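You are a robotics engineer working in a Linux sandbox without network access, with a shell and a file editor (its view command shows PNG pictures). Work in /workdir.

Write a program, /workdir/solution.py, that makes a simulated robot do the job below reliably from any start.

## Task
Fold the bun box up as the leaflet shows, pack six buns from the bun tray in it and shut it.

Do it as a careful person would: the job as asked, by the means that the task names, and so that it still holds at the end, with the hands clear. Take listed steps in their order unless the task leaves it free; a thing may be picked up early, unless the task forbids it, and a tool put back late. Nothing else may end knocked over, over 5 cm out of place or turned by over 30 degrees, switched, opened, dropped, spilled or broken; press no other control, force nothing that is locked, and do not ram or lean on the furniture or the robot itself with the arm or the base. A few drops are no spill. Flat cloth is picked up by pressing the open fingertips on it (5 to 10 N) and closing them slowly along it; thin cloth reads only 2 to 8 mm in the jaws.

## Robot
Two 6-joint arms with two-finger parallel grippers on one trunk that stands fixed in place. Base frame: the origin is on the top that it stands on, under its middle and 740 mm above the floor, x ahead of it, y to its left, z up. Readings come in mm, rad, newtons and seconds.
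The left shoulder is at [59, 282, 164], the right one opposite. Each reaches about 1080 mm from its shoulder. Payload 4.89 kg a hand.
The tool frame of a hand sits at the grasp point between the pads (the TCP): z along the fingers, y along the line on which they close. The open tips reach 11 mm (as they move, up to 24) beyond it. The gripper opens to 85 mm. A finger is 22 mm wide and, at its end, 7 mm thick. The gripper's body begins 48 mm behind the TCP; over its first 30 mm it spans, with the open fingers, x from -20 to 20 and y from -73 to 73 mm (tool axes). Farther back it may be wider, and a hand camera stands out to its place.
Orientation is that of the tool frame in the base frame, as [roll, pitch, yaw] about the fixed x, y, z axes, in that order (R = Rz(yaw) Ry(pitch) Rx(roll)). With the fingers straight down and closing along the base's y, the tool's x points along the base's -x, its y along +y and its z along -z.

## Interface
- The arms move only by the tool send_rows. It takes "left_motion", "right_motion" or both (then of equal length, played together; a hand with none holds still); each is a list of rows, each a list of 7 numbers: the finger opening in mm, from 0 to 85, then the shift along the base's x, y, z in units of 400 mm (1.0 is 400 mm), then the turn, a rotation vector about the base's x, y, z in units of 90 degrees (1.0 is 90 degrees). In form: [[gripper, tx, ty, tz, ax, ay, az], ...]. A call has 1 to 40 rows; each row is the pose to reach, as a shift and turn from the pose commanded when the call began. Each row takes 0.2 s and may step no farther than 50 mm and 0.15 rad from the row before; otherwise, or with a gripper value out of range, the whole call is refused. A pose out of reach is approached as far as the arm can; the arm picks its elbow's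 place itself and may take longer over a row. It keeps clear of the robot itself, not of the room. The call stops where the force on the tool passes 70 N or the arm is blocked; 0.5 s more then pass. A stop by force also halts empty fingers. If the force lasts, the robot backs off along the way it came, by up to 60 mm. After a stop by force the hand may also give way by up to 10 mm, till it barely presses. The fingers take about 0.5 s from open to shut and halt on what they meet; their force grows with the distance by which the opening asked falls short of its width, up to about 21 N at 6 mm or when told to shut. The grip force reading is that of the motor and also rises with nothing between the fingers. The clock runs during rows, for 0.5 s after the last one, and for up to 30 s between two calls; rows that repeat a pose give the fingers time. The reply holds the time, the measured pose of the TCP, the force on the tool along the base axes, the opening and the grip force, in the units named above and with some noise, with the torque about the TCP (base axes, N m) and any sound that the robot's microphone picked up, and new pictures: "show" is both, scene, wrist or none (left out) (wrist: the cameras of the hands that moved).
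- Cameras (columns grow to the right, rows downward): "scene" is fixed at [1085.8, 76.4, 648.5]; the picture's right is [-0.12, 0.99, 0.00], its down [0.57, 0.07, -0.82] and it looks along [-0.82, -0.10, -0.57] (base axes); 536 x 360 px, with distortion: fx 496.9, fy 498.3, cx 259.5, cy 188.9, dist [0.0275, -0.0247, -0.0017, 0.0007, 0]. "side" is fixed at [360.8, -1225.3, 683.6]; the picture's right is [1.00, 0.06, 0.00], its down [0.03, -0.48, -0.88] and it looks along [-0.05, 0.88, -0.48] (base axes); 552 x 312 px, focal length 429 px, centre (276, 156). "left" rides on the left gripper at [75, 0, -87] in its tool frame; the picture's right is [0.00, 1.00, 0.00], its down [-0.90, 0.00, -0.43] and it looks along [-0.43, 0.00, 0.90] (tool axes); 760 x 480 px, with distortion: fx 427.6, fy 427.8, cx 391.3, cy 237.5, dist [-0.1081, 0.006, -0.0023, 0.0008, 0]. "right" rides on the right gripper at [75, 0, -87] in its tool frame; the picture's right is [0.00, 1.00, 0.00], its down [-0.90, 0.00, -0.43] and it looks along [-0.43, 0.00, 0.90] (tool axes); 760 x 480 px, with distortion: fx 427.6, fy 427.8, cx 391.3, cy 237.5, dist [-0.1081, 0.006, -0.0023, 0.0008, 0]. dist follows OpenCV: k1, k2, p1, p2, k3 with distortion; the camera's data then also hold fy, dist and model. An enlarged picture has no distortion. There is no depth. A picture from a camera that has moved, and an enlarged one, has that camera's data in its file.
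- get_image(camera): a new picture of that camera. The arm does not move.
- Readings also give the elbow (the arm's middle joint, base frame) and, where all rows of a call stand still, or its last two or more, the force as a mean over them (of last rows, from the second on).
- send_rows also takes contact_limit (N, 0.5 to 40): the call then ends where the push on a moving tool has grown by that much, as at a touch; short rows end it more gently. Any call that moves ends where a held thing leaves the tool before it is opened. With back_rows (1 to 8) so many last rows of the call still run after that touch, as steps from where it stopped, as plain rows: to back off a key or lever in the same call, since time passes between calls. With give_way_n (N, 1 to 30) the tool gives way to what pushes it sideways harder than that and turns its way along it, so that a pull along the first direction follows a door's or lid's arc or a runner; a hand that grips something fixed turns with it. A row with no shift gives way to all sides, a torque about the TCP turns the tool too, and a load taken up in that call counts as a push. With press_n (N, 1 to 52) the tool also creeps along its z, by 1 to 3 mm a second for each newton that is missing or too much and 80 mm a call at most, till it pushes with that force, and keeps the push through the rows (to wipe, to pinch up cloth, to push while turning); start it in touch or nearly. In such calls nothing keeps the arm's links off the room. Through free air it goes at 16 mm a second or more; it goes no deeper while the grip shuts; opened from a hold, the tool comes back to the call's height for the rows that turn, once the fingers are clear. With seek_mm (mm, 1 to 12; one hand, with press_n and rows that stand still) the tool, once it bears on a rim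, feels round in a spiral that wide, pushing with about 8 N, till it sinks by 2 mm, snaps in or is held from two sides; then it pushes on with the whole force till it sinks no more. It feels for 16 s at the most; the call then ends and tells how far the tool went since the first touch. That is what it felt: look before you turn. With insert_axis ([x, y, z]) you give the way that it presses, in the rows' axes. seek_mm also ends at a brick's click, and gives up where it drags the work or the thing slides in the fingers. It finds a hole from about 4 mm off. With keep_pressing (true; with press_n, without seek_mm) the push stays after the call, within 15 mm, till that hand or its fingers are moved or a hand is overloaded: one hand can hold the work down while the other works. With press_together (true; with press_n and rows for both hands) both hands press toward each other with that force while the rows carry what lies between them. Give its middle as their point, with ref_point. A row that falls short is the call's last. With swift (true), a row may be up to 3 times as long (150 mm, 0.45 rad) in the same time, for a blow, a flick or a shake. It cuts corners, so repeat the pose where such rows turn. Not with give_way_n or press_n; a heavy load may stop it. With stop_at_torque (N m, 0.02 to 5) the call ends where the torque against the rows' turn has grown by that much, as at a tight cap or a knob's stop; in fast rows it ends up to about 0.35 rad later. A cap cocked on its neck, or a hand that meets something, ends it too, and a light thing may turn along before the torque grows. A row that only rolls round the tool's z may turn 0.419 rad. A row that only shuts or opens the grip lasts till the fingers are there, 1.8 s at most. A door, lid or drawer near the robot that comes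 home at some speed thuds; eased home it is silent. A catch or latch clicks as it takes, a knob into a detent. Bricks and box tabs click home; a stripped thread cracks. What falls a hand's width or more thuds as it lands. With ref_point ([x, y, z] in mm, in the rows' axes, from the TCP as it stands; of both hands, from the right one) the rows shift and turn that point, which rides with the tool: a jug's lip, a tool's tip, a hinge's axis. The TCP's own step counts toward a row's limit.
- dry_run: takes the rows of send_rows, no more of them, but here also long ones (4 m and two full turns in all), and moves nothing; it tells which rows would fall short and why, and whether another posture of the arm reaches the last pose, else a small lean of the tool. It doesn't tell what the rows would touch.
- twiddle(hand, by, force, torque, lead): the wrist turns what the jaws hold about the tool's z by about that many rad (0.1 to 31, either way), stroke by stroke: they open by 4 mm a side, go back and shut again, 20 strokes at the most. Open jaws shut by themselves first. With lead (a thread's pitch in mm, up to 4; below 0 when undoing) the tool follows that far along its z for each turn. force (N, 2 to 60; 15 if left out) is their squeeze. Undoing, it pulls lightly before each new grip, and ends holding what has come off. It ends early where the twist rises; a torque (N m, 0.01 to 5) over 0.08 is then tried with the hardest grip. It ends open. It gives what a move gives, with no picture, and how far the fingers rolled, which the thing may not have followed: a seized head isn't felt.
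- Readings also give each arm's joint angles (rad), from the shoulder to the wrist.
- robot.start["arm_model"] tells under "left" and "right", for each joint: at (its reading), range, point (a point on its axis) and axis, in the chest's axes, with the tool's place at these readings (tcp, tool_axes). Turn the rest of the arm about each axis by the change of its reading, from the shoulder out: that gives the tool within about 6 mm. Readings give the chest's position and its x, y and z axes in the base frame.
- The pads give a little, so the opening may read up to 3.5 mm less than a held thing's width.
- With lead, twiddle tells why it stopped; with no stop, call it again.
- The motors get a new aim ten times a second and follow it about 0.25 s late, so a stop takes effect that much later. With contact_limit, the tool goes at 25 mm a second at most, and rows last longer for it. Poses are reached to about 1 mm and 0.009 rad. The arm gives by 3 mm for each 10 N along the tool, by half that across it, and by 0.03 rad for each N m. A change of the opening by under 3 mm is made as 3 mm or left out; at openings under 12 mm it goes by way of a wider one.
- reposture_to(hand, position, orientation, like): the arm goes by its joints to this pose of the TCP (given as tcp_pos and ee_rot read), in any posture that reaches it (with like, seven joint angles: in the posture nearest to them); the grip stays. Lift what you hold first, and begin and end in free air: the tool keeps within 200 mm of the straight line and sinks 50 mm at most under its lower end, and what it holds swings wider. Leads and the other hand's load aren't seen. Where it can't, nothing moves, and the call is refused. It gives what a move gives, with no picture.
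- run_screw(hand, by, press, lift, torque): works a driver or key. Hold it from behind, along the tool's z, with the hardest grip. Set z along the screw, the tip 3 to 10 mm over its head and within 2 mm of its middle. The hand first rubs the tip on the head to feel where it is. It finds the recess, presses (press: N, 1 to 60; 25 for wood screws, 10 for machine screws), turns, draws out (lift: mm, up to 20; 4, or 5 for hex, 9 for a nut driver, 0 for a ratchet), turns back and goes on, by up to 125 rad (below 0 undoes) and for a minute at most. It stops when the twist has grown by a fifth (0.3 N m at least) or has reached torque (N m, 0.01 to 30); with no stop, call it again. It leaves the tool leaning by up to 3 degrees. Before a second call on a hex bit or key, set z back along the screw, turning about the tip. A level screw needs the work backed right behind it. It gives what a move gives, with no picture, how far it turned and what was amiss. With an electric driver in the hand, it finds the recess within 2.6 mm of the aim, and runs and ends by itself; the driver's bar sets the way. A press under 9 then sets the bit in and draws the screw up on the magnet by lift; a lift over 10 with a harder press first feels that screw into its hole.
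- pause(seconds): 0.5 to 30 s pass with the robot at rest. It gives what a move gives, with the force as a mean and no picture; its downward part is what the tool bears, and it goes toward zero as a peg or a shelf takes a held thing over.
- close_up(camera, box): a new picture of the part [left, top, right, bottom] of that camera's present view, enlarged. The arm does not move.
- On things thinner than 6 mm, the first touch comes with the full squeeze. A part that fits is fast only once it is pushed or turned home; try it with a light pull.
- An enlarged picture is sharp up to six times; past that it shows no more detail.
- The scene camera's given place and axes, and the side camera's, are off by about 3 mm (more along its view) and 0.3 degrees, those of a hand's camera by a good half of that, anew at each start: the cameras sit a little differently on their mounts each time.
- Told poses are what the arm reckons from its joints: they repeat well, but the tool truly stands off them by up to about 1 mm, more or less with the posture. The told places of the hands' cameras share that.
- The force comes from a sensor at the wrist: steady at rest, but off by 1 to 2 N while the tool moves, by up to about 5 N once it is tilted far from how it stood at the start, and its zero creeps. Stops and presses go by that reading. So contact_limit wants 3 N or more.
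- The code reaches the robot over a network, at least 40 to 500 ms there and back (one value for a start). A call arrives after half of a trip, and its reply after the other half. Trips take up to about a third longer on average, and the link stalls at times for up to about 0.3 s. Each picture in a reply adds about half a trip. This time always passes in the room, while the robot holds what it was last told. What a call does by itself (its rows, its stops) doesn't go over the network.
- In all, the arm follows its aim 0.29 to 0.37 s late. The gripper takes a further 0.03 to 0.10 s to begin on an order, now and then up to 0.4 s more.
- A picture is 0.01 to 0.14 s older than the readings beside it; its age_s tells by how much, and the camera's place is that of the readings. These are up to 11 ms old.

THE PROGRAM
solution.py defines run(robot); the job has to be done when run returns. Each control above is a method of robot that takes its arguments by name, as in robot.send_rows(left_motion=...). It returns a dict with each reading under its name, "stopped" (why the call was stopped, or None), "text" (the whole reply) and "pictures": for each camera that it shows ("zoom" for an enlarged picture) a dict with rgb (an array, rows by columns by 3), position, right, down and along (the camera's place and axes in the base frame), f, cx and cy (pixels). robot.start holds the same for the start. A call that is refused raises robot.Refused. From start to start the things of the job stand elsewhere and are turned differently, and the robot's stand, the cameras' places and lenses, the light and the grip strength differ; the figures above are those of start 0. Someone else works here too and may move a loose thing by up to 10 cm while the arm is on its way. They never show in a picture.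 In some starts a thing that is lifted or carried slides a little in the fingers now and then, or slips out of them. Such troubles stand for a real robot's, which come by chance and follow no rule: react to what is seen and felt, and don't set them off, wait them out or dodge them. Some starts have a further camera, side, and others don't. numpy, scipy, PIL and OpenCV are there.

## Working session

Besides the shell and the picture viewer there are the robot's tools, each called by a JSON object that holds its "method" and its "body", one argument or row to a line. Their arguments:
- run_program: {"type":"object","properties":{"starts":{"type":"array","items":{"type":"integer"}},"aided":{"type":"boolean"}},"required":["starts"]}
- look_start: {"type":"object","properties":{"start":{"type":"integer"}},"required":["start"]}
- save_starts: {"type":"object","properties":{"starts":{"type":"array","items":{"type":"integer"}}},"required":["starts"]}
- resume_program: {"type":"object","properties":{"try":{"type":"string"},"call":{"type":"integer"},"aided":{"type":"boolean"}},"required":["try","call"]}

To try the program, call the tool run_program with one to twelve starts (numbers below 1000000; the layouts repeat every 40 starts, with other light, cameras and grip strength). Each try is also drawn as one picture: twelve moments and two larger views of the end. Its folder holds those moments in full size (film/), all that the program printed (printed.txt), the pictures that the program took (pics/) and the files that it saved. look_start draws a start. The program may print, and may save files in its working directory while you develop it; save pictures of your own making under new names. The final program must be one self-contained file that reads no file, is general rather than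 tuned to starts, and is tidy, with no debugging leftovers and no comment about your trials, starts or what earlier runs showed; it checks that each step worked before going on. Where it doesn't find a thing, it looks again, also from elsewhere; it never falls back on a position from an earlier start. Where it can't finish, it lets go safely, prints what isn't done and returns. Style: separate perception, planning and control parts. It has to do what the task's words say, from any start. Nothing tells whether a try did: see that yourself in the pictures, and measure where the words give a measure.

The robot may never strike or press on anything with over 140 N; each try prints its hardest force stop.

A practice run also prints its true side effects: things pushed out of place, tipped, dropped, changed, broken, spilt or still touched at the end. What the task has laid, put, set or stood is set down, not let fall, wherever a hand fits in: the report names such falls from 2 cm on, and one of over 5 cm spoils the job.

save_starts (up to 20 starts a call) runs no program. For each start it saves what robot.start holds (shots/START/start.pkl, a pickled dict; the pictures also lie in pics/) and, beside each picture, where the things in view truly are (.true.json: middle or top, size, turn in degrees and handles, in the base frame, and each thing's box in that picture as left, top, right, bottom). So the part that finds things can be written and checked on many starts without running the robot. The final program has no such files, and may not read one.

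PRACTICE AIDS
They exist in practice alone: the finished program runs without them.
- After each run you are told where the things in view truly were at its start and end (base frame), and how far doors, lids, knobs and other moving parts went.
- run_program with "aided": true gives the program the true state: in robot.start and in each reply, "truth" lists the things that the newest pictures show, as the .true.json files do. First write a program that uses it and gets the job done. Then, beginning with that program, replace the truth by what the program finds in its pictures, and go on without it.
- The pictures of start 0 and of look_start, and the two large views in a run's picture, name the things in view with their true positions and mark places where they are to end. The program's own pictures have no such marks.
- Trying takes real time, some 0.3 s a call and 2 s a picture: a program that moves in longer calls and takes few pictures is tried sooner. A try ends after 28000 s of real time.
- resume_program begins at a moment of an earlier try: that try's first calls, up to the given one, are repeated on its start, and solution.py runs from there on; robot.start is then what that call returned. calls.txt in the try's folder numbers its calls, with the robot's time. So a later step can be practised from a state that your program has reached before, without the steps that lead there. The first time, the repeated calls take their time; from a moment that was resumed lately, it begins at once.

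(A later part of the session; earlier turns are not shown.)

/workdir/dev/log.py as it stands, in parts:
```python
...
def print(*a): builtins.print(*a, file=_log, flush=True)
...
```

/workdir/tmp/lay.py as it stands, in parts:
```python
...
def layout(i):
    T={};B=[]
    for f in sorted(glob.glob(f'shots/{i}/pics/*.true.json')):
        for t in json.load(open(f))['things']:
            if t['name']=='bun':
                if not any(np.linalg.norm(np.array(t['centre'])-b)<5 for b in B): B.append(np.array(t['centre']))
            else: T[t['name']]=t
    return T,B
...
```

```bash
cd /workdir && for f in e7 e8 e9 e21 e22 e23 s1 log; do echo "### $f"; cat dev/$f.py; done; cat mk last; cat tmp/vis.py tmp/lay.py tmp/mont.py
```

```text
### e7
def run(robot):
    b=Bot(robot)
    t=truth(robot.start,'bun box'); F=Frame(t['centre'],t['yaw'])
    b.mv('right',(F.P(-170,0,200),))
    holder(b,F,'left',55,0,F.x)
    side(b,F,-1,'right',160,dwell=10)
    F=frame(b)
    lift(b,'left',d=F.x*100)
    holder(b,F,'right',-50,0,-F.x)
    side(b,F,1,'left',160,dwell=10)
    F=frame(b)
    ear(b,F,1,-1,'left',144,a0=-62,stops=(0,60)); lift(b,'left')
    ear(b,F,1,1,'left',144,a0=-62); lift(b,'left',d=F.x*60)
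    lift(b,'right',d=-F.x*100)
    F=frame(b)
    holder(b,F,'left',45,0,F.x)
    ear(b,F,-1,-1,'right',144,a0=-62); lift(b,'right')
    ear(b,F,-1,1,'right',144,a0=-62); lift(b,'right',d=-F.x*80)
    lift(b,'left',d=F.V(60,-150,0))
    F=frame(b)
    holder(b,F,'right',-30,25,F.V(-1,1,0))
    F=frame(b)
    front(b,F,'left')
### e8
def run(robot):
    b=Bot(robot); h='left'
    F=frame(b); R=b.pose(h)[1]; R=tool(DOWN,F.y*np.sign(R[:,1]@F.y))
    def at(th,r=38,yo=-76.,dz=0,g=None):
        y=-67+r*cd(th)+1.5*sd(th); z=52.5-r*sd(th)+1.5*cd(th); gg=y-yo
        return (F.P(0,(y+yo)/2,z+dz+reach(gg)),R,gg if g is None else g)
    def do(tag,*way):
        for _ in range(4):
            b.mv(h,*way,(None,),step=4,tag=tag,show='scene')
            if not b.last['stopped'] or 'left the tool' not in b.last['stopped']: break
            way=way[-1:]
        angles(b.last)
    do('-5',at(-5,yo=-82))
    do('45',at(5,yo=-82),at(12,39,yo=-81),at(20,40,yo=-79),at(30,42,yo=-77),at(38,43),at(45,44))
    do('62',at(54,46),at(62,48),at(66,50))
    def low(z,g,y=-65): return (F.P(0,y,z+reach(16)),R,g)
    do('low',low(4.5,26,-63.5))
    do('shut',low(4.5,0,-66),(None,),(None,))
    for z,y in((7,-68),(10,-69),(13,-70),(16,-70)):
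        do(f'up{z}',low(z,0,y),(None,),(None,))
        if b.last[h+'_finger_gap']<11: break
    do('down',low(4.5,0,-70.5),(None,),(None,))
    do('open',(None,None,25))
### e9
def run(robot):
    b=Bot(robot); h='left'
    F=frame(b)
    lift(b,h,z=100); R=b.cmd[h][1]
    travel(b,h,F.P(0,-70.5,60),R,z=100)
    b.mv(h,*[(None,)]*5,press_n=20,tag='seat',show='scene');angles(b.last)
    lift(b,h,d=F.x*150); F=frame(b)
    lift(b,'right')
    drag(b,F,'right',(0,0),Frame(F.o+[50,20,0],F.yaw+15)); F=frame(b)
    lift(b,'right',d=-F.x*100)
    holder(b,F,'left',55,175,F.V(1,-1,0))
    F=frame(b)
    fold(b,'right',F.P(-55,263,0),F.y,43.5,160,-F.x,narrow=False); F=frame(b)
    fold(b,'right',F.P(-95,205,0),-F.x,44,155,-F.x); F=frame(b)
    lift(b,'left',d=F.V(50,-50,0))
    holder(b,F,'right',-50,200,F.V(-1,0,0))
    fold(b,'left',F.P(95,205,0),F.x,44,155,F.x); F=frame(b)
### e21
def run(robot):
    b=Bot(robot)
    F=frame(b)
    lift(b,'right',d=F.V(-100,-100,0)); lift(b,'left')
    carry(b,F,'left',Frame([420,-80],86)); F=frame(b)
    holder2(b,F,'left',8,158,F.V(.3,-1,0),.35)
    F=frame(b)
    fold(b,'right',F.P(-12,263,0),F.y,42,106,F.y,dwell=0,narrow=True); F=frame(b)
    lift(b,'left')
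    R=pick6('left',F.P(0,-70,0),[tool(DOWN,F.y),tool(DOWN,-F.y)],F.x)
    travel(b,'left',F.P(10,-70.5,28),R,36)
    b.mv('left',(None,None,0),(None,),tag='grip')
    F=frame(b)
    raise_back(b,F,'right')
    b.mv('left',(b.cmd['left'][0]+[-50,-10,0],),step=15)
    b.mv('left',(None,None,40));lift(b,'left',z=150)
    b.mv('right',(np.array([420,-350,260.]),))
    F=frame(b)
    pack(b,F,'left',[((176,140),(-60,36)),((261,168),(0,36)),((347,195),(60,36)),((320,281),(0,-20))])
    b.mv('left',(F.P(200,-120,150),None,0));both(b)
### e22
def run(robot):
    b=Bot(robot); h='right'; k='left'
    F=frame(b)
    R=pick6(h,F.P(0,0,0),[tool(DOWN,F.y),tool(DOWN,-F.y)],-F.x)
    def A(be,th,r,g,back=0):
        y=74+50.5*cd(be)+r*cd(th)+1.5*sd(th)+back; z=1.5+50.5*sd(be)+r*sd(th)-1.5*cd(th)
        return (F.P(0,y-g/2,z+reach(g)),R,g)
    def B(y,z,g): return (F.P(0,y+g/2,z+reach(g)),R,g)
    b.mv(k,(F.P(260,100,200),))
    p=A(42,51,122,85,28)[0]
    b.mv(h,(b.cmd[h][0]+UP*10,),*swing(h,*b.cmd[h],np.r_[p[:2],270],R,85),(p,),tag='behind');both(b)
    K=[(42,51,122,85),(74,93,125,85),(90,112,125,85),(90,140,115,85),(90,150,92,85)]
    for k0,k1 in zip(K,K[1:]):
        n=max(2,int(k1[1]-k0[1])//3+1)
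        b.mv(h,*[A(*q[:3],k1[3]) for q in np.linspace(k0,k1,n+1)[1:]],(None,),step=10,tag=str(k1))
    both(b); F0=F; F=frame(b)
    z=unit(DOWN-F.y*np.tan(.5)); Rk=pick6(k,F.P(0,80,0),[tool(z,F.y),tool(z,-F.y)],F.x)
    t=tip(F.P(0,75.5+7+25,44),Rk)
    b.mv(k,*swing(k,*b.cmd[k],t[0]+F.x*200+UP*60,Rk,0),(t[0]+F.x*120+UP*20,),t,tag='back')
    b.mv(k,(t[0]-F.y*18,),step=6)
    b.mv(k,(t[0]-F.y*26,),step=2,contact_limit=3,tag='stop');both(b)
    for y,z,g in((-85,94,85),(-75,88,85),(-68,84,80),(-62,82,75),(-57,80,70),(-57,76,70),(-58,72,70),(-60,69,70)):
        b.mv(h,B(y,z,g),(None,),step=2,tag=f'B {y} {z} {g}');both(b)
        if b.force(h)[2]>25: return
    for y,z,g in((-68,66,78),(-75,62,85),(-90,59,85),(-110,56,85),(-115,53,85)):
        b.mv(h,B(y,z,g),(None,),step=2,tag=f'B {y} {z} {g}');both(b)
        if b.force(h)[2]>15: break
    b.r.pause(seconds=12);both(b)
    b.mv(h,(b.cmd[h][0]+UP*12,),step=3);both(b)
    b.mv(k,(b.cmd[k][0]+F.y*15,),step=3);both(b)
    lift(b,h,z=230);both(b); b.r.pause(seconds=30);both(b);look(b,h)
### e23
def run(robot):
    b=Bot(robot); h='right'; k='left'
    F=frame(b)
    R=pick6(h,F.P(0,0,0),[tool(DOWN,F.y),tool(DOWN,-F.y)],-F.x)
    def A(be,th,r,g,back=0):
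        y=74+50.5*cd(be)+r*cd(th)+1.5*sd(th)+back; z=1.5+50.5*sd(be)+r*sd(th)-1.5*cd(th)
        return (F.P(0,y-g/2,z+reach(g)),R,g)
    def B(y,z,g): return (F.P(0,y+g/2,z+reach(g)),R,g)
    b.mv(h,*[A(90,t,120,85) for t in(142,146,150,154,158,160)],(None,),step=8,tag='down');both(b)
    F=frame(b)
    z=unit(DOWN-F.y*np.tan(.5)); Rk=pick6(k,F.P(0,80,0),[tool(z,F.y),tool(z,-F.y)],F.x)
    t=tip(F.P(0,75.5+7+25,44),Rk)
    b.mv(k,*swing(k,*b.cmd[k],t[0]+F.x*200+UP*60,Rk,0),(t[0]+F.x*120+UP*20,),t,tag='back')
    b.mv(k,(t[0]-F.y*18,),step=6)
    b.mv(k,(t[0]-F.y*27,),step=2,contact_limit=3,tag='stop');both(b)
    for y,z,g in((-105,88,85),(-88,82,85),(-78,79,85),(-68,77,85),(-57,74,85),(-58,71,85),(-61,68,85),(-64,65,85),(-68,63,85)):
        b.mv(h,B(y,z,g),(None,),step=2,tag=f'B {y} {z} {g}');both(b)
        if b.force(h)[2]>15: return
    for y,z,g in((-80,62,85),(-100,60,85),(-115,56,85),(-115,52,85)):
        b.mv(h,B(y,z,g),(None,),step=3,tag=f'B {y} {z} {g}');both(b)
        if b.force(h)[2]>15: break
    b.r.pause(seconds=12);both(b)
    b.mv(h,(b.cmd[h][0]+UP*12,),step=3);both(b)
    b.mv(k,(b.cmd[k][0]+F.y*15,),step=3);both(b)
    lift(b,h,z=230);both(b); b.r.pause(seconds=30);both(b);look(b,h)
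### s1
def glance(hand, pose, tilt, toward):
    wrist = pose.p - WRIST_TO_TCP * pose.R[:, 2]
    way = unit((toward - wrist) * vec(1, 1, 0))
    z = way * sin(tilt) + DOWN * cos(tilt)
    return Pose(wrist + WRIST_TO_TCP * z, tool_axes(z, np.cross(z, way)), pose.gap)
def run(robot):
    r = robot.start
    get = lambda h: Pose(vec(*r[h+'_tcp_pos']), Rotation.from_euler('xyz', r[h+'_ee_rot']).as_matrix(), 85.)
    P0 = {h: get(h) for h in HANDS}; D = [r]
    for tilt in (26, 58):
        rows = {}
        for h in HANDS:
            a = get(h); b = glance(h, P0[h], tilt, vec(50, 100*SIDE[h], 0))
            A = Arm(h, b); print(h, tilt, b.p, A.own_margin(), A.lean, A.roll)
            rv = Rotation.from_matrix(b.R @ a.R.T).as_rotvec()
            rows[h+'_motion'] = [[85., *map(float, (b.p-a.p)*t/400), *map(float, rv*t/(np.pi/2))] for t in np.linspace(0, 1, 13)[1:]]
        r = robot.send_rows(**rows, show='both'); print(r['stopped'], r['text'][-300:] if 'reach' in r['text'] else '')
        D.append(r)
    D.append(robot.get_image(camera='side'))
    pickle.dump(D, open('survey.pkl', 'wb'))
### log
import time, builtins, pickle
_t0 = time.time()
_log = open('log.txt', 'w')
def print(*a): builtins.print(*a, file=_log, flush=True)
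np.set_printoptions(precision=1, suppress=True, linewidth=200)
#!/bin/bash
cd /workdir; cat "$@" > solution.py; python3 -m py_compile solution.py
#!/bin/bash
cd /workdir; ls -d runs/* | sort -t/ -k2 -n | tail -${1:-1} | head -1
import json, cv2, numpy as np
def load(png):
    c=json.load(open(png[:-4]+'.json')); c['rgb']=cv2.imread(png)[:,:,::-1].copy(); return c
def project(c,P):
    P=np.asarray(P,float)-c['position']
    x,y,z=P@np.array(c['right']),P@np.array(c['down']),P@np.array(c['along'])
    z=np.where(z>1,z,np.nan)
    x=x/z;y=y/z
    if c.get('dist'):
        k1,k2,p1,p2,k3=c['dist'];r=x*x+y*y
        r=np.where(r<1.8,r,np.nan)
        f=1+k1*r+k2*r*r+k3*r**3
        x,y=x*f+2*p1*x*y+p2*(r+2*x*x),y*f+p1*(r+2*y*y)+2*p2*x*y
    return np.stack([c['f']*x+c['cx'],c.get('fy',c['f'])*y+c['cy']],-1)
def rect(c,o,ex,ey,xr,yr,s):
    X,Y=np.meshgrid(np.arange(xr[0],xr[1],1/s),np.arange(yr[1],yr[0],-1/s))
    uv=np.nan_to_num(project(c,o+X[...,None]*ex+Y[...,None]*ey),nan=-10).astype(np.float32)
    return cv2.remap(c['rgb'][:,:,::-1].copy(),uv[...,0],uv[...,1],cv2.INTER_CUBIC)
def grid(im,xr,yr,s,d=20):
    for x in range(xr[0],xr[1],10):
        if x%d==0:
            u=int(round((x-xr[0])*s)); cv2.line(im,(u,0),(u,8),(255,0,0)); cv2.putText(im,str(x),(u-12,20),0,.35,(255,0,0))
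    for y in range(yr[0],yr[1],10):
        if y%d==0:
            v=int(round((yr[1]-y)*s)); cv2.line(im,(0,v),(8,v),(255,0,0)); cv2.putText(im,str(y),(10,v+4),0,.35,(255,0,0))
    return im
import json,glob,numpy as np,cv2,pickle
def layout(i):
    T={};B=[]
    for f in sorted(glob.glob(f'shots/{i}/pics/*.true.json')):
        for t in json.load(open(f))['things']:
            if t['name']=='bun':
                if not any(np.linalg.norm(np.array(t['centre'])-b)<5 for b in B): B.append(np.array(t['centre']))
            else: T[t['name']]=t
    return T,B
HALF=[(0,-182),(96,-182),(101,-125),(101,-129),(149,-129),(150,0),(149,129),(99,129),(95,131),(139,179),(139,240),(95,257),(90,263),(80,306),(0,306)]
OUT=np.array(HALF+[(-x,y) for x,y in HALF[::-1]],float)
if __name__=='__main__':
    import sys;sys.path.insert(0,'tmp');import vis
    tiles=[]
    for i in range(40):
        T,B=layout(i);b=T['bun box']
        s=0.25;xr=(-300,900);yr=(-750,650)
        ims=[]
        for cam in('scene','side','left','right'):
            try:c=vis.load(f'shots/{i}/pics/000_{cam}.png')
            except Exception as e: continue
            ims.append(vis.rect(c,np.zeros(3),np.array([1.,0,0]),np.array([0,1.,0]),xr,yr,s))
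        im=ims[0]
        for k in ims[1:]:
            m=im.sum(2)==0; im[m]=k[m]
        px=lambda p:np.int32(np.c_[(p[:,0]-xr[0])*s,(yr[1]-p[:,1])*s])
        a=np.radians(b['yaw']);R=np.array([[np.cos(a),-np.sin(a)],[np.sin(a),np.cos(a)]])
        cv2.polylines(im,[px(OUT@R.T+b['centre'][:2])],True,(0,0,255))
        for q in B: cv2.circle(im,tuple(map(int,px(q[None])[0])),6,(0,255,255))
        for q,r in(((60,420),75),((60,-420),75),((0,0),45)): cv2.circle(im,tuple(map(int,px(np.array([q]))[0])),int(r*s),(255,0,0))
        cv2.putText(im,str(i),(4,16),0,.6,(0,255,0),2)
        tiles.append(im)
        print(i,b['centre'][:2],b['yaw'],np.round(np.mean(B,0)[:2]) if B else None,len(B),[k for k in T if not k.startswith('bun box')])
    for k in range(2):
        cv2.imwrite(f'tmp/lay{k}.png',np.vstack([np.hstack(tiles[k*20+r*5:k*20+r*5+5]) for r in range(4)]))
import sys, cv2, numpy as np
def mont(files, out, cols=3, scale=1.0, labels=None):
    ims=[]
    for i,f in enumerate(files):
        im=cv2.imread(f) if isinstance(f,str) else f.copy()
        if scale!=1: im=cv2.resize(im,None,fx=scale,fy=scale,interpolation=cv2.INTER_AREA if scale<1 else cv2.INTER_CUBIC)
        cv2.putText(im,str(labels[i] if labels else i),(4,16),0,0.55,(0,255,255),2)
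        ims.append(im)
    H=max(i.shape[0] for i in ims);W=max(i.shape[1] for i in ims)
    rows=(len(ims)+cols-1)//cols
    M=np.zeros((rows*H,cols*W,3),np.uint8)
    for k,im in enumerate(ims):
        M[k//cols*H:k//cols*H+im.shape[0],k%cols*W:k%cols*W+im.shape[1]]=im
    cv2.imwrite(out,M)
if __name__=='__main__':
    fs=sys.argv[4:]
    mont(fs,sys.argv[1],int(sys.argv[2]),float(sys.argv[3]),[f.split('/')[-1][:-4] for f in fs])
```

View /workdir/start0/pics/000_scene.png

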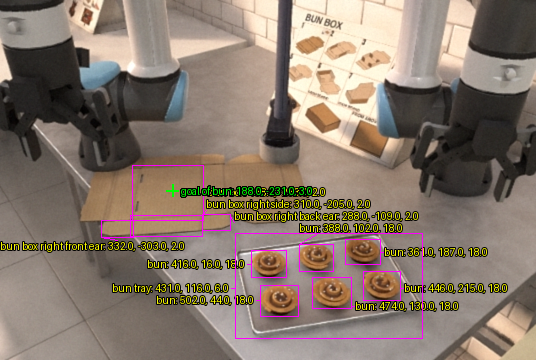

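```bash
cd /workdir && ls runs | tail -20; ls runs/043_start40 runs/043_start40/pics; cat shots/0/pics/000_scene.true.json | head -c 3500
```

```text
038_start6
039_start6
040_start6
041_start126
041_start46
041_start6
041_start86
042_start0
043_start40
043_start41
043_start42
043_start43
043_start44
043_start45
043_start57
043_start58
043_start62
043_start65
043_start76
043_start77
runs/043_start40:
calls.txt
film
film.png
log.txt
pics
printed.txt
solution.py
survey.pkl

runs/043_start40/pics:
000_left.json
000_left.png
000_right.json
000_right.png
000_scene.json
000_scene.png
000_side.json
000_side.png
001_left.json
001_left.png
001_right.json
001_right.png
001_scene.json
001_scene.png
002_left.json
002_left.png
002_right.json
002_right.png
002_scene.json
002_scene.png
003_side.json
003_side.png
{"time_s": 0.0, "things": [{"name": "bun box", "centre": [188.0, -233.0, 2.0], "size": [198.0, 148.0, 3.0], "yaw": 13.0, "tilt": 0, "foot_top_z": [0.0, 3.0], "box": [132, 165, 203, 220]}, {"name": "bun", "centre": [361.0, 187.0, 18.0], "size": [52.0, 52.0, 28.0], "yaw": -74.0, "tilt": 0, "foot_top_z": [4.0, 33.0], "box": [345, 239, 380, 264]}, {"name": "bun box inside", "top": [188.0, -231.0, 3.0], "size": [171.0, 111.0], "yaw": 13.0}, {"name": "bun", "centre": [502.0, 44.0, 18.0], "size": [52.0, 52.0, 28.0], "yaw": 85.0, "tilt": 0, "foot_top_z": [4.0, 33.0], "box": [260, 285, 298, 316]}, {"name": "bun", "centre": [416.0, 16.0, 18.0], "size": [52.0, 52.0, 28.0], "yaw": 18.0, "tilt": 0, "foot_top_z": [4.0, 33.0], "box": [251, 250, 286, 277]}, {"name": "bun", "centre": [474.0, 130.0, 18.0], "size": [52.0, 52.0, 28.0], "yaw": -141.0, "tilt": 0, "foot_top_z": [4.0, 33.0], "box": [312, 277, 351, 308]}, {"name": "bun", "centre": [446.0, 215.0, 18.0], "size": [52.0, 52.0, 28.0], "yaw":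 -7.0, "tilt": 0, "foot_top_z": [4.0, 33.0], "box": [363, 271, 400, 300]}, {"name": "bun", "centre": [388.0, 102.0, 18.0], "size": [52.0, 52.0, 28.0], "yaw": 152.0, "tilt": 0, "foot_top_z": [4.0, 33.0], "box": [299, 244, 333, 271]}, {"name": "bun tray", "centre": [431.0, 116.0, 6.0], "size": [200.0, 290.0, 12.0], "yaw": 18.0, "tilt": 0, "foot_top_z": [0.0, 12.0], "box": [235, 233, 422, 338]}, {"name": "bun box right front ear", "centre": [332.0, -303.0, 2.0], "handles": [[333.0, -326.0, 2.0]], "moves": "turns", "axis": [-0.98, -0.22, 0.0], "pivot": [326.0, -274.0, 2.0], "now": -0.0, "shut_open": [90.0, 0.0], "box": [101, 220, 133, 237]}, {"name": "bun box right side", "centre": [310.0, -205.0, 2.0], "moves": "turns", "axis": [0.22, -0.98, 0.0], "pivot": [285.0, -211.0, 2.0], "now": 0.0, "shut_open": [90.0, 0.0], "box": [130, 215, 202, 236]}, {"name": "bun box right back ear", "centre": [288.0, -109.0, 2.0], "handles": [[279.0, -88.0, 2.0]], "moves": "turns", "axis": [0.98, 0.22, 0.0], "pivot": [295.0, -136.0, 2.0], "now": 0.0, "shut_open": [90.0, 0.0], "box": [202, 214, 230, 230]}]}
```

```bash
cd /workdir && for s in 40 57; do d=runs/043_start$s/pics; python3 tmp/mont.py tmp/a$s.png 3 0.7 $d/000_left.png $d/001_left.png $d/002_left.png $d/000_right.png $d/001_right.png $d/002_right.png $d/000_scene.png $d/002_scene.png $d/003_side.png; done; cat runs/043_start40/log.txt; cat runs/043_start40/printed.txt | head -30; for i in $(seq 0 39); do ls shots/$i/pics | grep -c side.png; done | tr '\n' ' '
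```

```text
left 26 [612.8 267.8 291.9] 51.741884069258134 23.518022346582768 14.08796922645147
right 26 [ 526.1 -264.   290.5] 68.38553464234315 11.131387216519494 -16.10178523230413
None 
left 58 [517.8 239.4 381.2] 36.55112488862301 29.655224031435 8.41658653603945
right 58 [ 432.4 -231.7  379.8] 56.21741192730572 15.997015056277696 -9.658963953347948
None 
1 1 1 1 1 1 1 1 1 1 1 1 1 1 1 1 1 1 1 1 1 1 1 1 1 1 1 1 1 1 1 1 1 1 1 1 1 1 1 1 
```

View /workdir/tmp/a40.png

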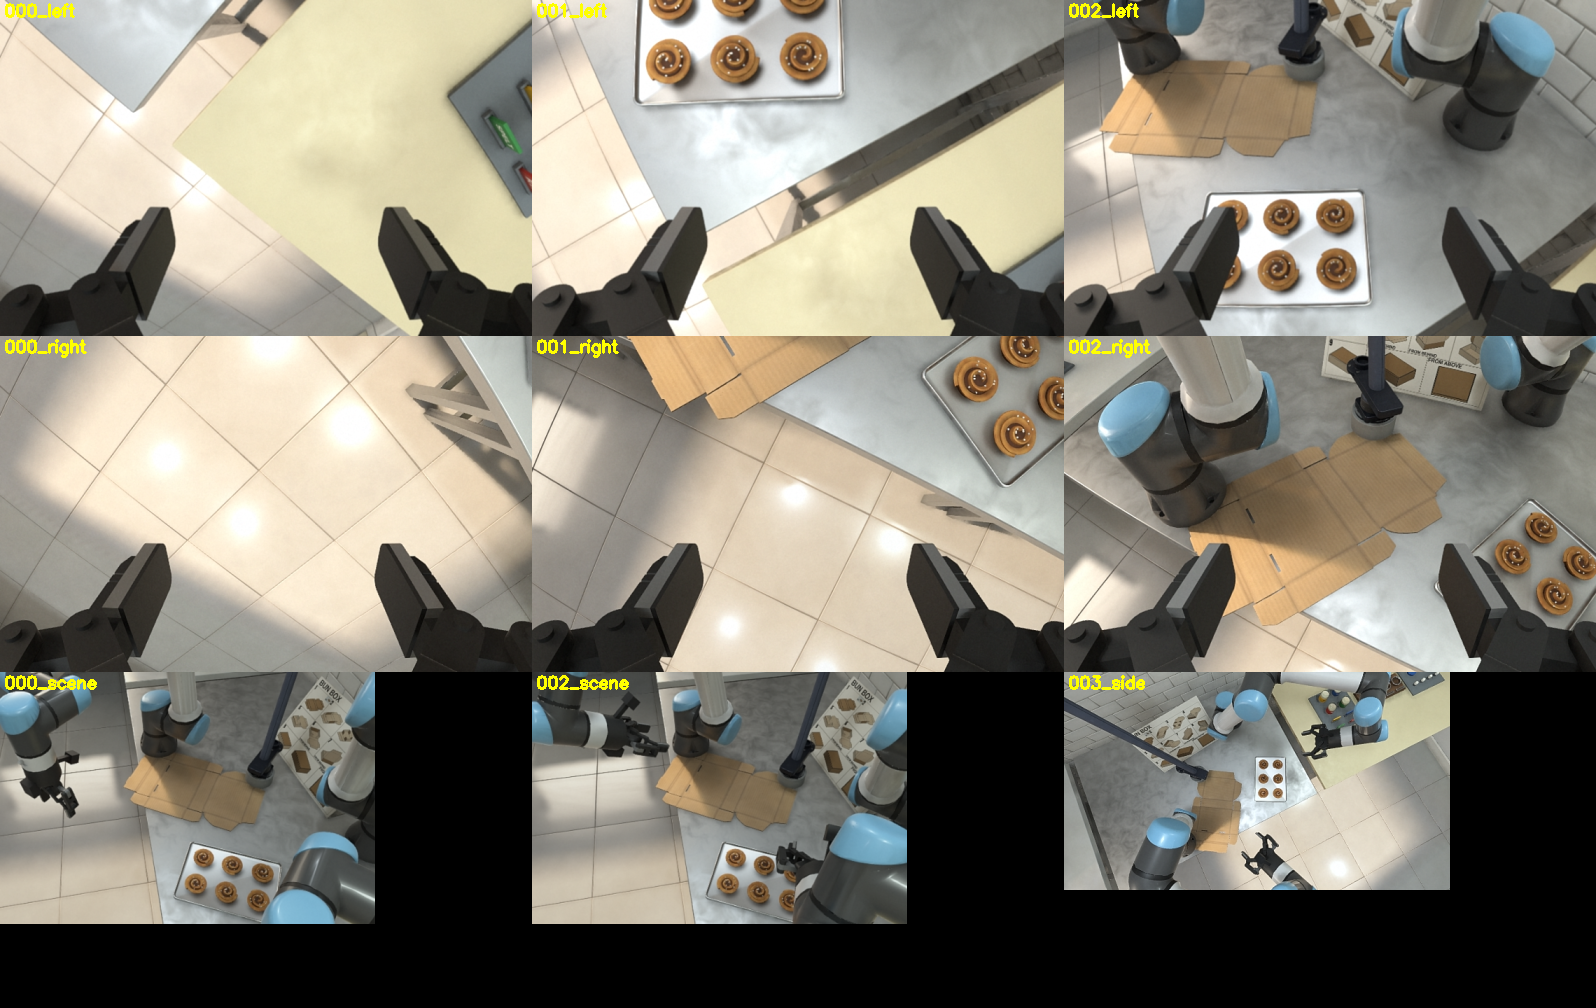

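View /workdir/tmp/a57.png

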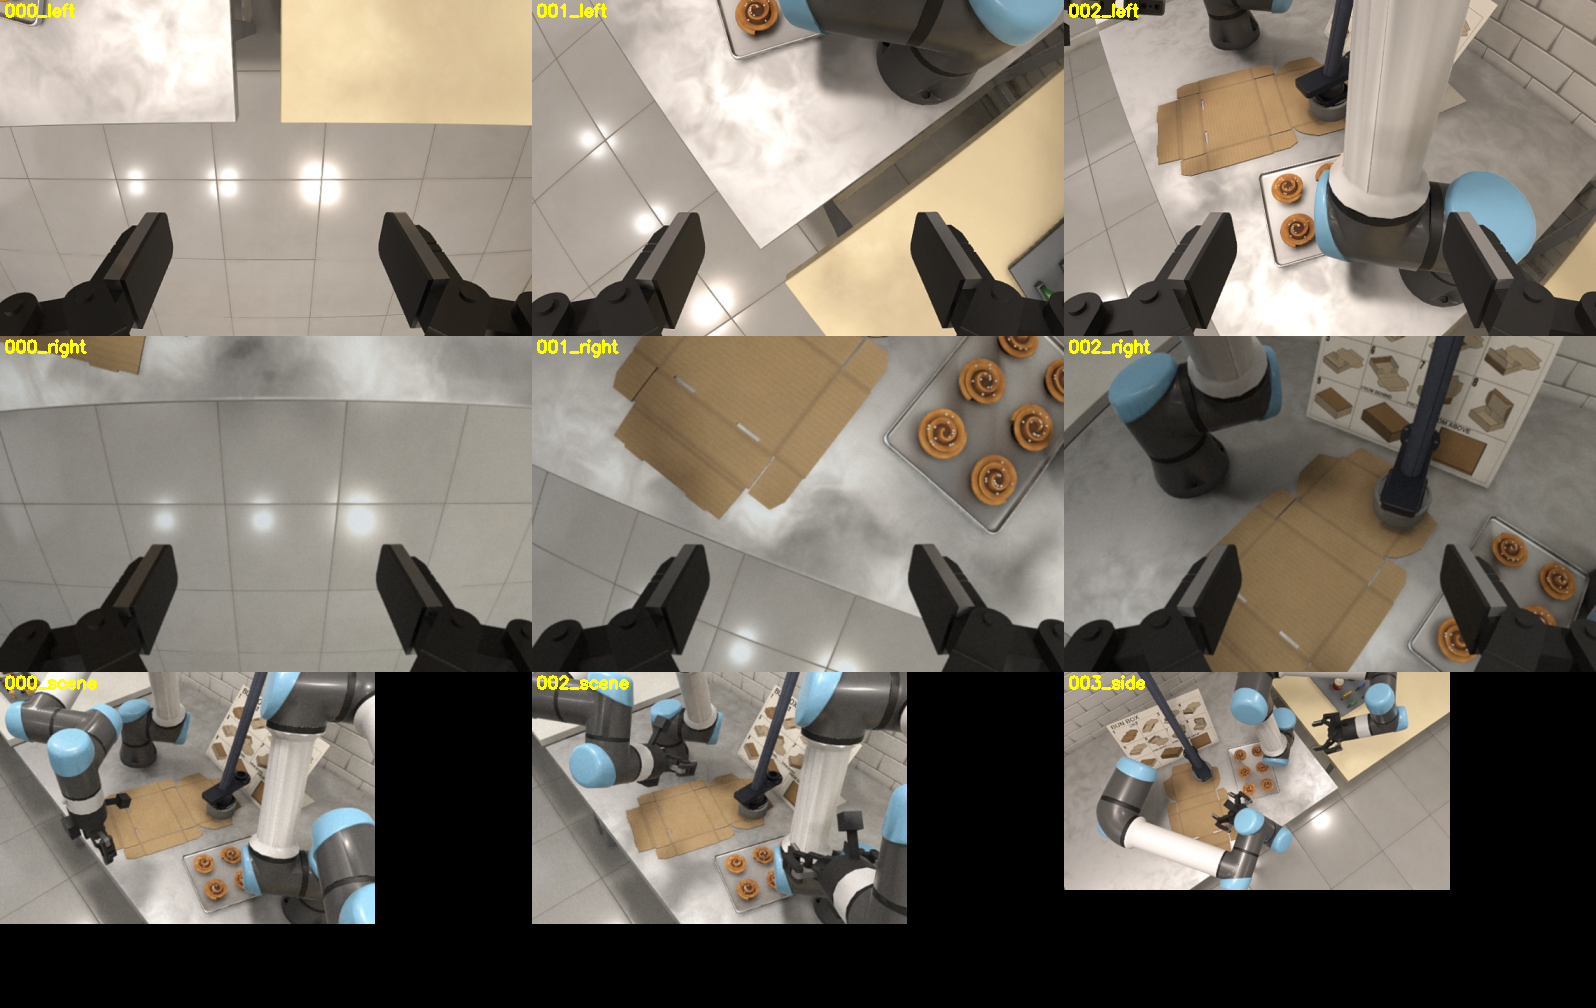

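View /workdir/tmp/lay0.png

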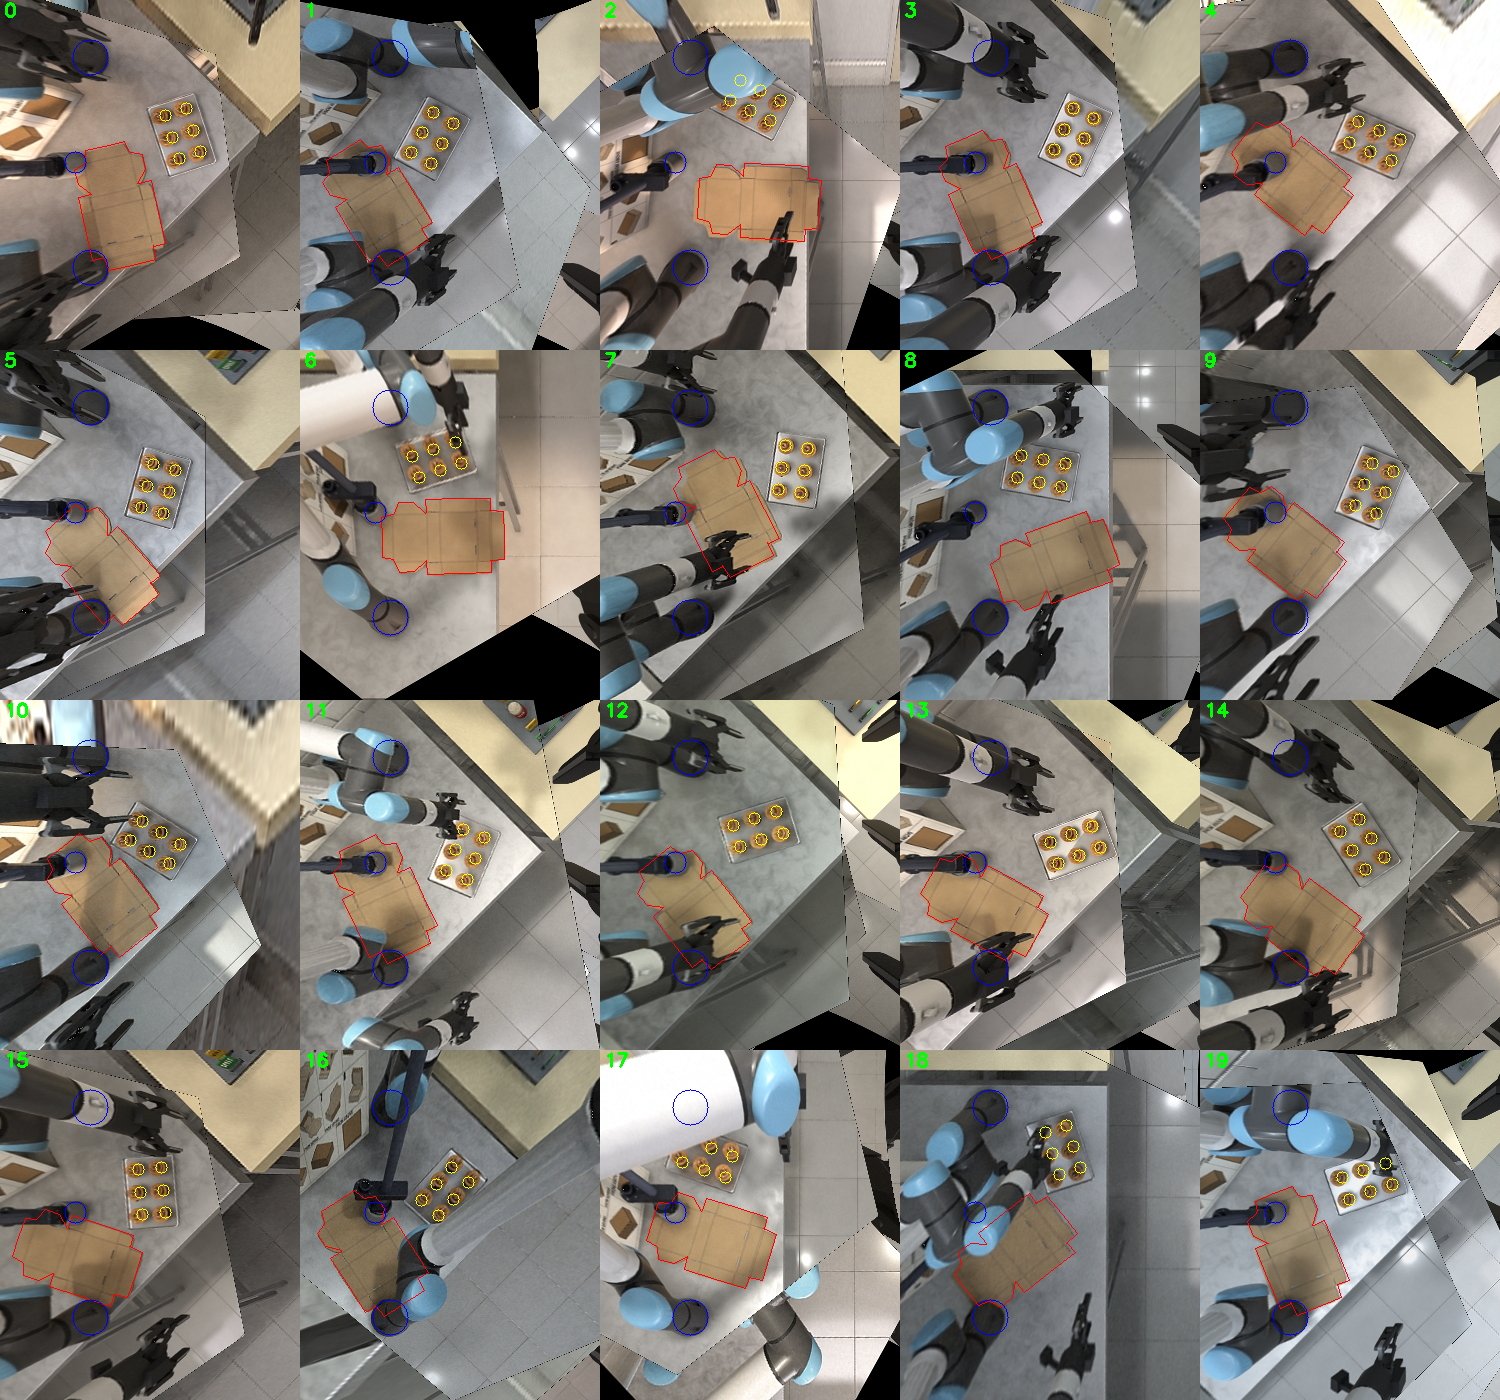

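View /workdir/tmp/lay1.png

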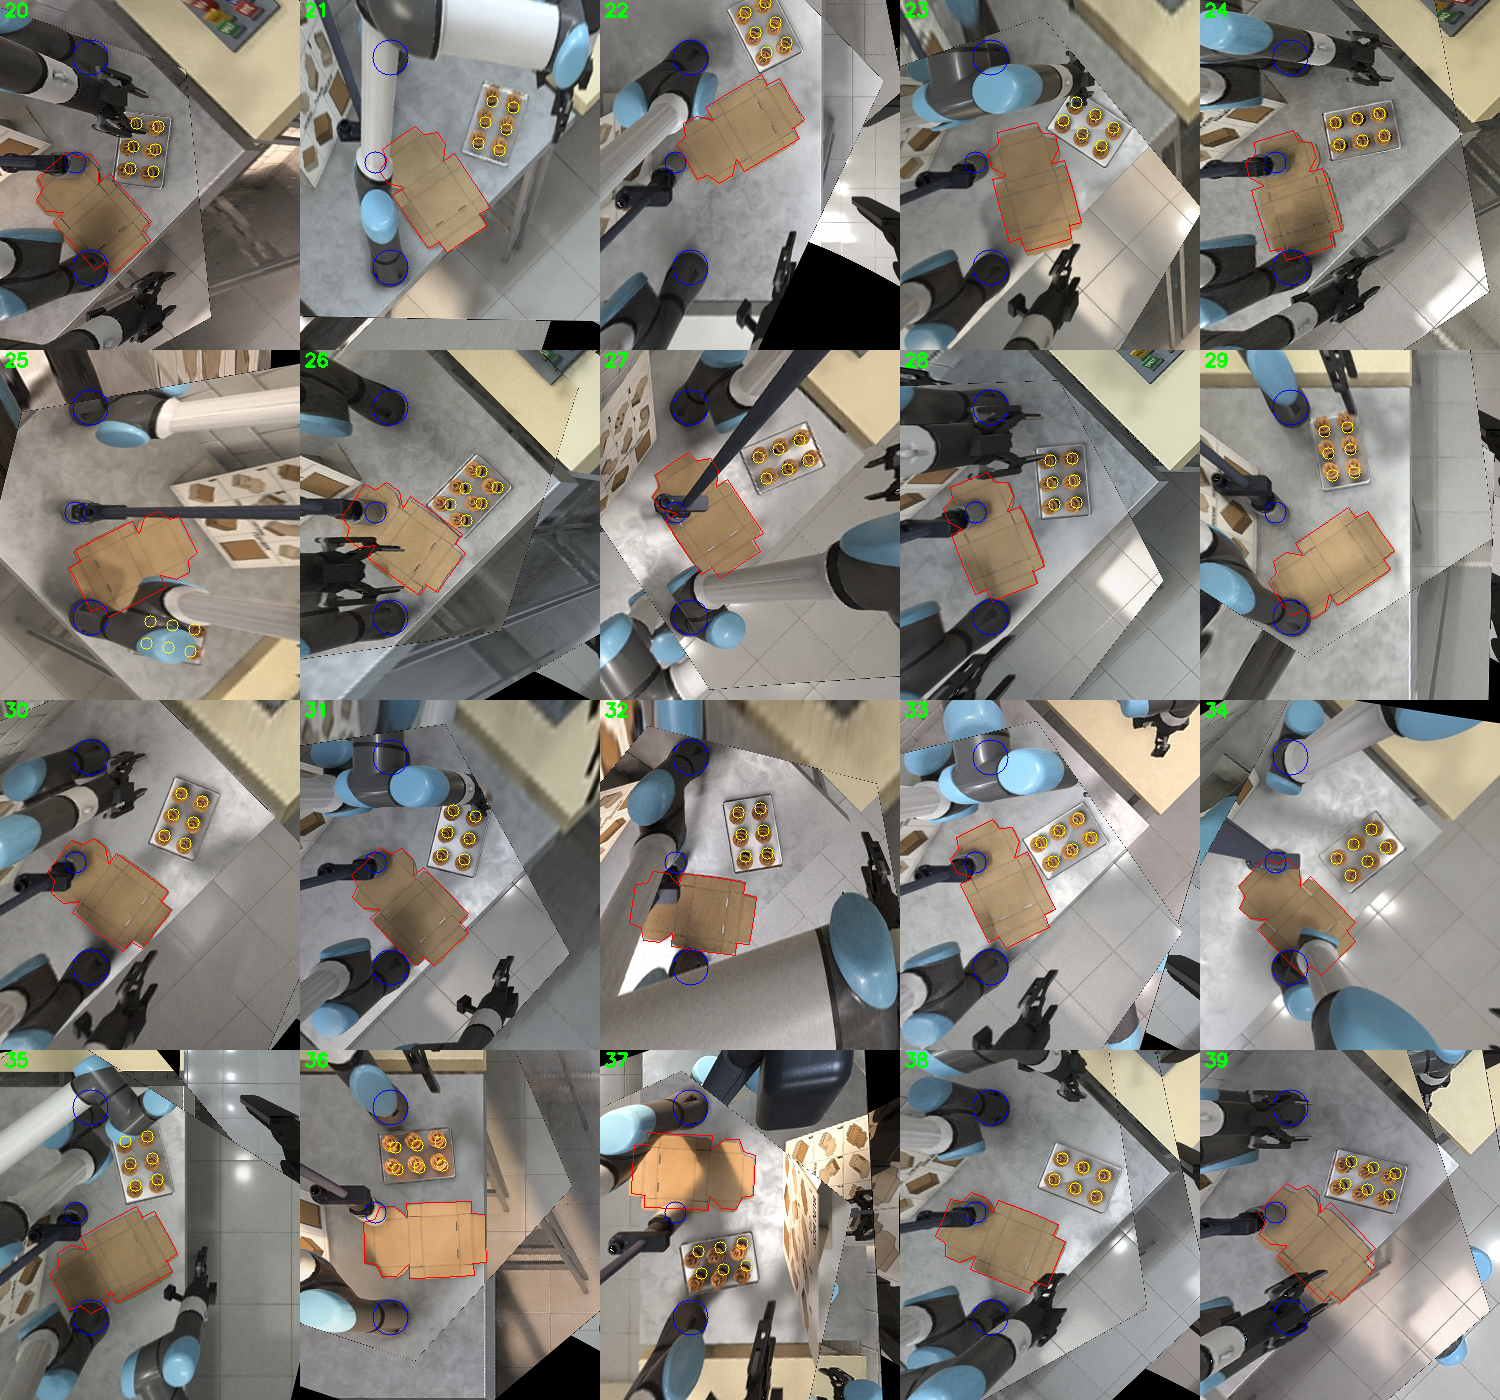

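```bash
cd /workdir && python3 - <<'E'
import sys;sys.path.insert(0,'tmp')
from lay import *
for i in range(40):
    T,B=layout(i)
    k=[k for k in T if not k.startswith('bun')]
    b=T['bun box'];t=T.get('bun tray')
    print(i,b['centre'][:2],b['yaw'],t and (t['centre'][:2],t['yaw']),[(n,T[n].get('centre'),T[n].get('size'),T[n].get('yaw'),T[n].get('tilt')) for n in k])
E
```

```text
0 [188.0, -233.0] 13.0 ([431.0, 116.0], 18.0) []
1 [35.0, -210.0] 32.0 None [('spelt name plate', [682.0, 583.0, 28.0], [52.0, 5.0, 36.0], 45.0, 0)]
2 [398.0, -159.0] 87.0 None []
3 [81.0, -184.0] 24.0 ([397.0, 115.0], 156.0) []
4 [113.0, -94.0] 51.0 ([399.0, 87.0], -114.0) [('spelt name plate', [753.0, 583.0, 28.0], [52.0, 5.0, 36.0], 45.0, 0), ('wheat name plate', [714.0, 622.0, 28.0], [52.0, 5.0, 36.0], 45.0, 0), ('rye starter jar', [661.0, 675.0, 49.0], [52.0, 52.0, 78.0], 45.0, 0), ('wheat starter jar', [594.0, 742.0, 49.0], [52.0, 52.0, 78.0], 45.0, 0), ('parts board', [700.0, 707.0, 10.0], [260.0, 300.0, 19.0], 45.0, 0), ('barley name plate', [785.0, 693.0, 28.0], [52.0, 5.0, 36.0], 45.0, 0)]
5 [143.0, -253.0] 41.0 ([334.0, 94.0], -15.0) []
6 [335.0, -95.0] 91.0 None []
7 [225.0, -55.0] 27.0 ([472.0, 175.0], 172.0) []
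8 [376.0, -179.0] 110.0 None []
9 [84.0, -156.0] 51.0 ([399.0, 97.0], -22.0) []
10 [143.0, -176.0] 38.0 ([323.0, 81.0], -122.0) [('spelt name plate', [753.0, 583.0, 28.0], [52.0, 5.0, 36.0], 45.0, 0)]
11 [60.0, -200.0] 25.0 ([361.0, 34.0], -23.0) []
12 [109.0, -226.0] 38.0 ([332.0, 134.0], -73.0) [('spelt name plate', [753.0, 583.0, 28.0], [52.0, 5.0, 36.0], 45.0, 0), ('wheat name plate', [714.0, 622.0, 28.0], [52.0, 5.0, 36.0], 45.0, 0), ('rye starter jar', [661.0, 675.0, 49.0], [52.0, 52.0, 78.0], 45.0, 0)]
13 [89.0, -204.0] 61.0 ([403.0, 72.0], 111.0) []
14 [153.0, -260.0] 53.0 ([349.0, 73.0], 33.0) []
15 [67.0, -194.0] 72.0 ([308.0, 86.0], -175.0) [('spelt name plate', [682.0, 583.0, 28.0], [52.0, 5.0, 36.0], 45.0, 0), ('wheat name plate', [644.0, 622.0, 28.0], [52.0, 5.0, 36.0], 45.0, 0)]
16 [18.0, -211.0] 33.0 ([280.0, 84.0], 138.0) []
17 [204.0, -125.0] 73.0 None []
18 [207.0, -122.0] 128.0 ([351.0, 251.0], -162.0) []
19 [110.0, -208.0] 22.0 ([369.0, 125.0], 109.0) []
20 [110.0, -238.0] 41.0 ([279.0, 60.0], 172.0) []
21 [267.0, -155.0] 34.0 ([483.0, 147.0], -18.0) []
22 [311.0, 159.0] 121.0 None [('rye starter jar', [140.0, 1095.0, 49.0], [52.0, 52.0, 78.0], 90.0, 0), ('wheat name plate', [215.0, 1095.0, 28.0], [52.0, 5.0, 36.0], 90.0, 0), ('spelt name plate', [270.0, 1095.0, 28.0], [52.0, 5.0, 36.0], 90.0, 0), ('wheat starter jar', [45.0, 1095.0, 49.0], [52.0, 52.0, 78.0], 90.0, 0), ('parts board', [145.0, 1145.0, 10.0], [260.0, 300.0, 19.0], 90.0, 0)]
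23 [248.0, -155.0] 15.0 ([455.0, 155.0], -124.0) []
24 [85.0, -190.0] 17.0 None [('spelt name plate', [753.0, 583.0, 28.0], [52.0, 5.0, 36.0], 45.0, 0), ('wheat name plate', [714.0, 622.0, 28.0], [52.0, 5.0, 36.0], 45.0, 0), ('rye starter jar', [661.0, 675.0, 49.0], [52.0, 52.0, 78.0], 45.0, 0), ('rye name plate', [824.0, 654.0, 28.0], [52.0, 5.0, 36.0], 45.0, 0), ('barley name plate', [785.0, 693.0, 28.0], [52.0, 5.0, 36.0], 45.0, 0), ('parts board', [700.0, 707.0, 10.0], [260.0, 300.0, 19.0], 45.0, 0), ('spelt starter jar', [732.0, 746.0, 49.0], [52.0, 52.0, 78.0], 45.0, 0), ('wheat starter jar', [594.0, 742.0, 49.0], [52.0, 52.0, 78.0], 45.0, 0)]
25 [183.0, -227.0] -63.0 ([382.0, -495.0], -100.0) []
26 [160.0, -134.0] 54.0 None [('spelt name plate', [753.0, 583.0, 28.0], [52.0, 5.0, 36.0], 45.0, 0), ('wheat name plate', [714.0, 622.0, 28.0], [52.0, 5.0, 36.0], 45.0, 0), ('rye starter jar', [661.0, 675.0, 49.0], [52.0, 52.0, 78.0], 45.0, 0), ('rye name plate', [824.0, 654.0, 28.0], [52.0, 5.0, 36.0], 45.0, 0)]
27 [159.0, -59.0] 34.0 ([432.0, 213.0], 113.0) [('wheat name plate', [750.0, 728.0, 28.0], [52.0, 5.0, 36.0], 45.0, 0)]
28 [91.0, -153.0] 22.0 ([354.0, 125.0], 5.0) [('spelt name plate', [753.0, 583.0, 28.0], [52.0, 5.0, 36.0], 45.0, 0), ('wheat name plate', [714.0, 622.0, 28.0], [52.0, 5.0, 36.0], 45.0, 0), ('rye starter jar', [661.0, 675.0, 49.0], [52.0, 52.0, 78.0], 45.0, 0)]
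29 [272.0, -176.0] 124.0 ([259.0, 243.0], -170.0) []
30 [181.0, -159.0] 53.0 ([434.0, 177.0], -22.0) [('rye starter jar', [732.0, 746.0, 49.0], [52.0, 52.0, 78.0], 45.0, 0)]
31 [178.0, -215.0] 44.0 ([335.0, 109.0], 166.0) [('spelt name plate', [753.0, 583.0, 28.0], [52.0, 5.0, 36.0], 45.0, 0), ('wheat name plate', [714.0, 622.0, 28.0], [52.0, 5.0, 36.0], 45.0, 0), ('rye starter jar', [661.0, 675.0, 49.0], [52.0, 52.0, 78.0], 45.0, 0)]
32 [133.0, -208.0] 82.0 None [('spelt name plate', [718.0, 619.0, 28.0], [52.0, 5.0, 36.0], 45.0, 0), ('wheat name plate', [679.0, 657.0, 28.0], [52.0, 5.0, 36.0], 45.0, 0)]
33 [131.0, -138.0] 26.0 None [('spelt name plate', [718.0, 619.0, 28.0], [52.0, 5.0, 36.0], 45.0, 0), ('wheat name plate', [679.0, 657.0, 28.0], [52.0, 5.0, 36.0], 45.0, 0), ('rye starter jar', [626.0, 711.0, 49.0], [52.0, 52.0, 78.0], 45.0, 0), ('rye name plate', [789.0, 689.0, 28.0], [52.0, 5.0, 36.0], 45.0, 0), ('barley name plate', [750.0, 728.0, 28.0], [52.0, 5.0, 36.0], 45.0, 0), ('parts board', [665.0, 742.0, 10.0], [260.0, 300.0, 19.0], 45.0, 0)]
34 [126.0, -254.0] 45.0 ([343.0, 39.0], 129.0) []
35 [206.0, -168.0] 119.0 ([266.0, 208.0], 13.0) []
36 [262.0, -109.0] 92.0 None []
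37 [13.0, 164.0] -93.0 ([188.0, -183.0], 100.0) [('wheat starter jar', [405.0, -845.0, 49.0], [52.0, 52.0, 78.0], -90.0, 0), ('rye starter jar', [310.0, -845.0, 49.0], [52.0, 52.0, 78.0], -90.0, 0), ('wheat name plate', [235.0, -845.0, 28.0], [52.0, 5.0, 36.0], -90.0, 0), ('parts board', [305.0, -895.0, 10.0], [260.0, 300.0, 19.0], -90.0, 0)]
38 [157.0, -137.0] 68.0 ([417.0, 140.0], -112.0) [('wheat name plate', [750.0, 657.0, 28.0], [52.0, 5.0, 36.0], 45.0, 0), ('rye starter jar', [697.0, 710.0, 49.0], [52.0, 52.0, 78.0], 45.0, 0), ('wheat starter jar', [629.0, 778.0, 49.0], [52.0, 52.0, 78.0], 45.0, 0), ('parts board', [736.0, 742.0, 10.0], [260.0, 300.0, 19.0], 45.0, 0)]
39 [207.0, -158.0] 45.0 ([382.0, 137.0], 75.0) []
```

```bash
cd /workdir && for s in 65 77; do d=runs/043_start$s/pics; python3 tmp/mont.py tmp/a$s.png 3 0.7 $d/000_left.png $d/001_left.png $d/002_left.png $d/000_right.png $d/001_right.png $d/002_right.png $d/000_scene.png $d/002_scene.png $d/003_side.png; done; python3 -c "
import cv2,numpy as np
cv2.imwrite('tmp/a.png',np.vstack([cv2.imread('tmp/a65.png')[:925],cv2.imread('tmp/a77.png')[:925]]))"; cat runs/043_start65/calls.txt | head; grep -rn -i leaflet runs/0[34]*/*.txt | cut -c1-250 | head
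```

```text
1 3.1 s send_rows
2 6.6 s send_rows
3 6.9 s get_image
```

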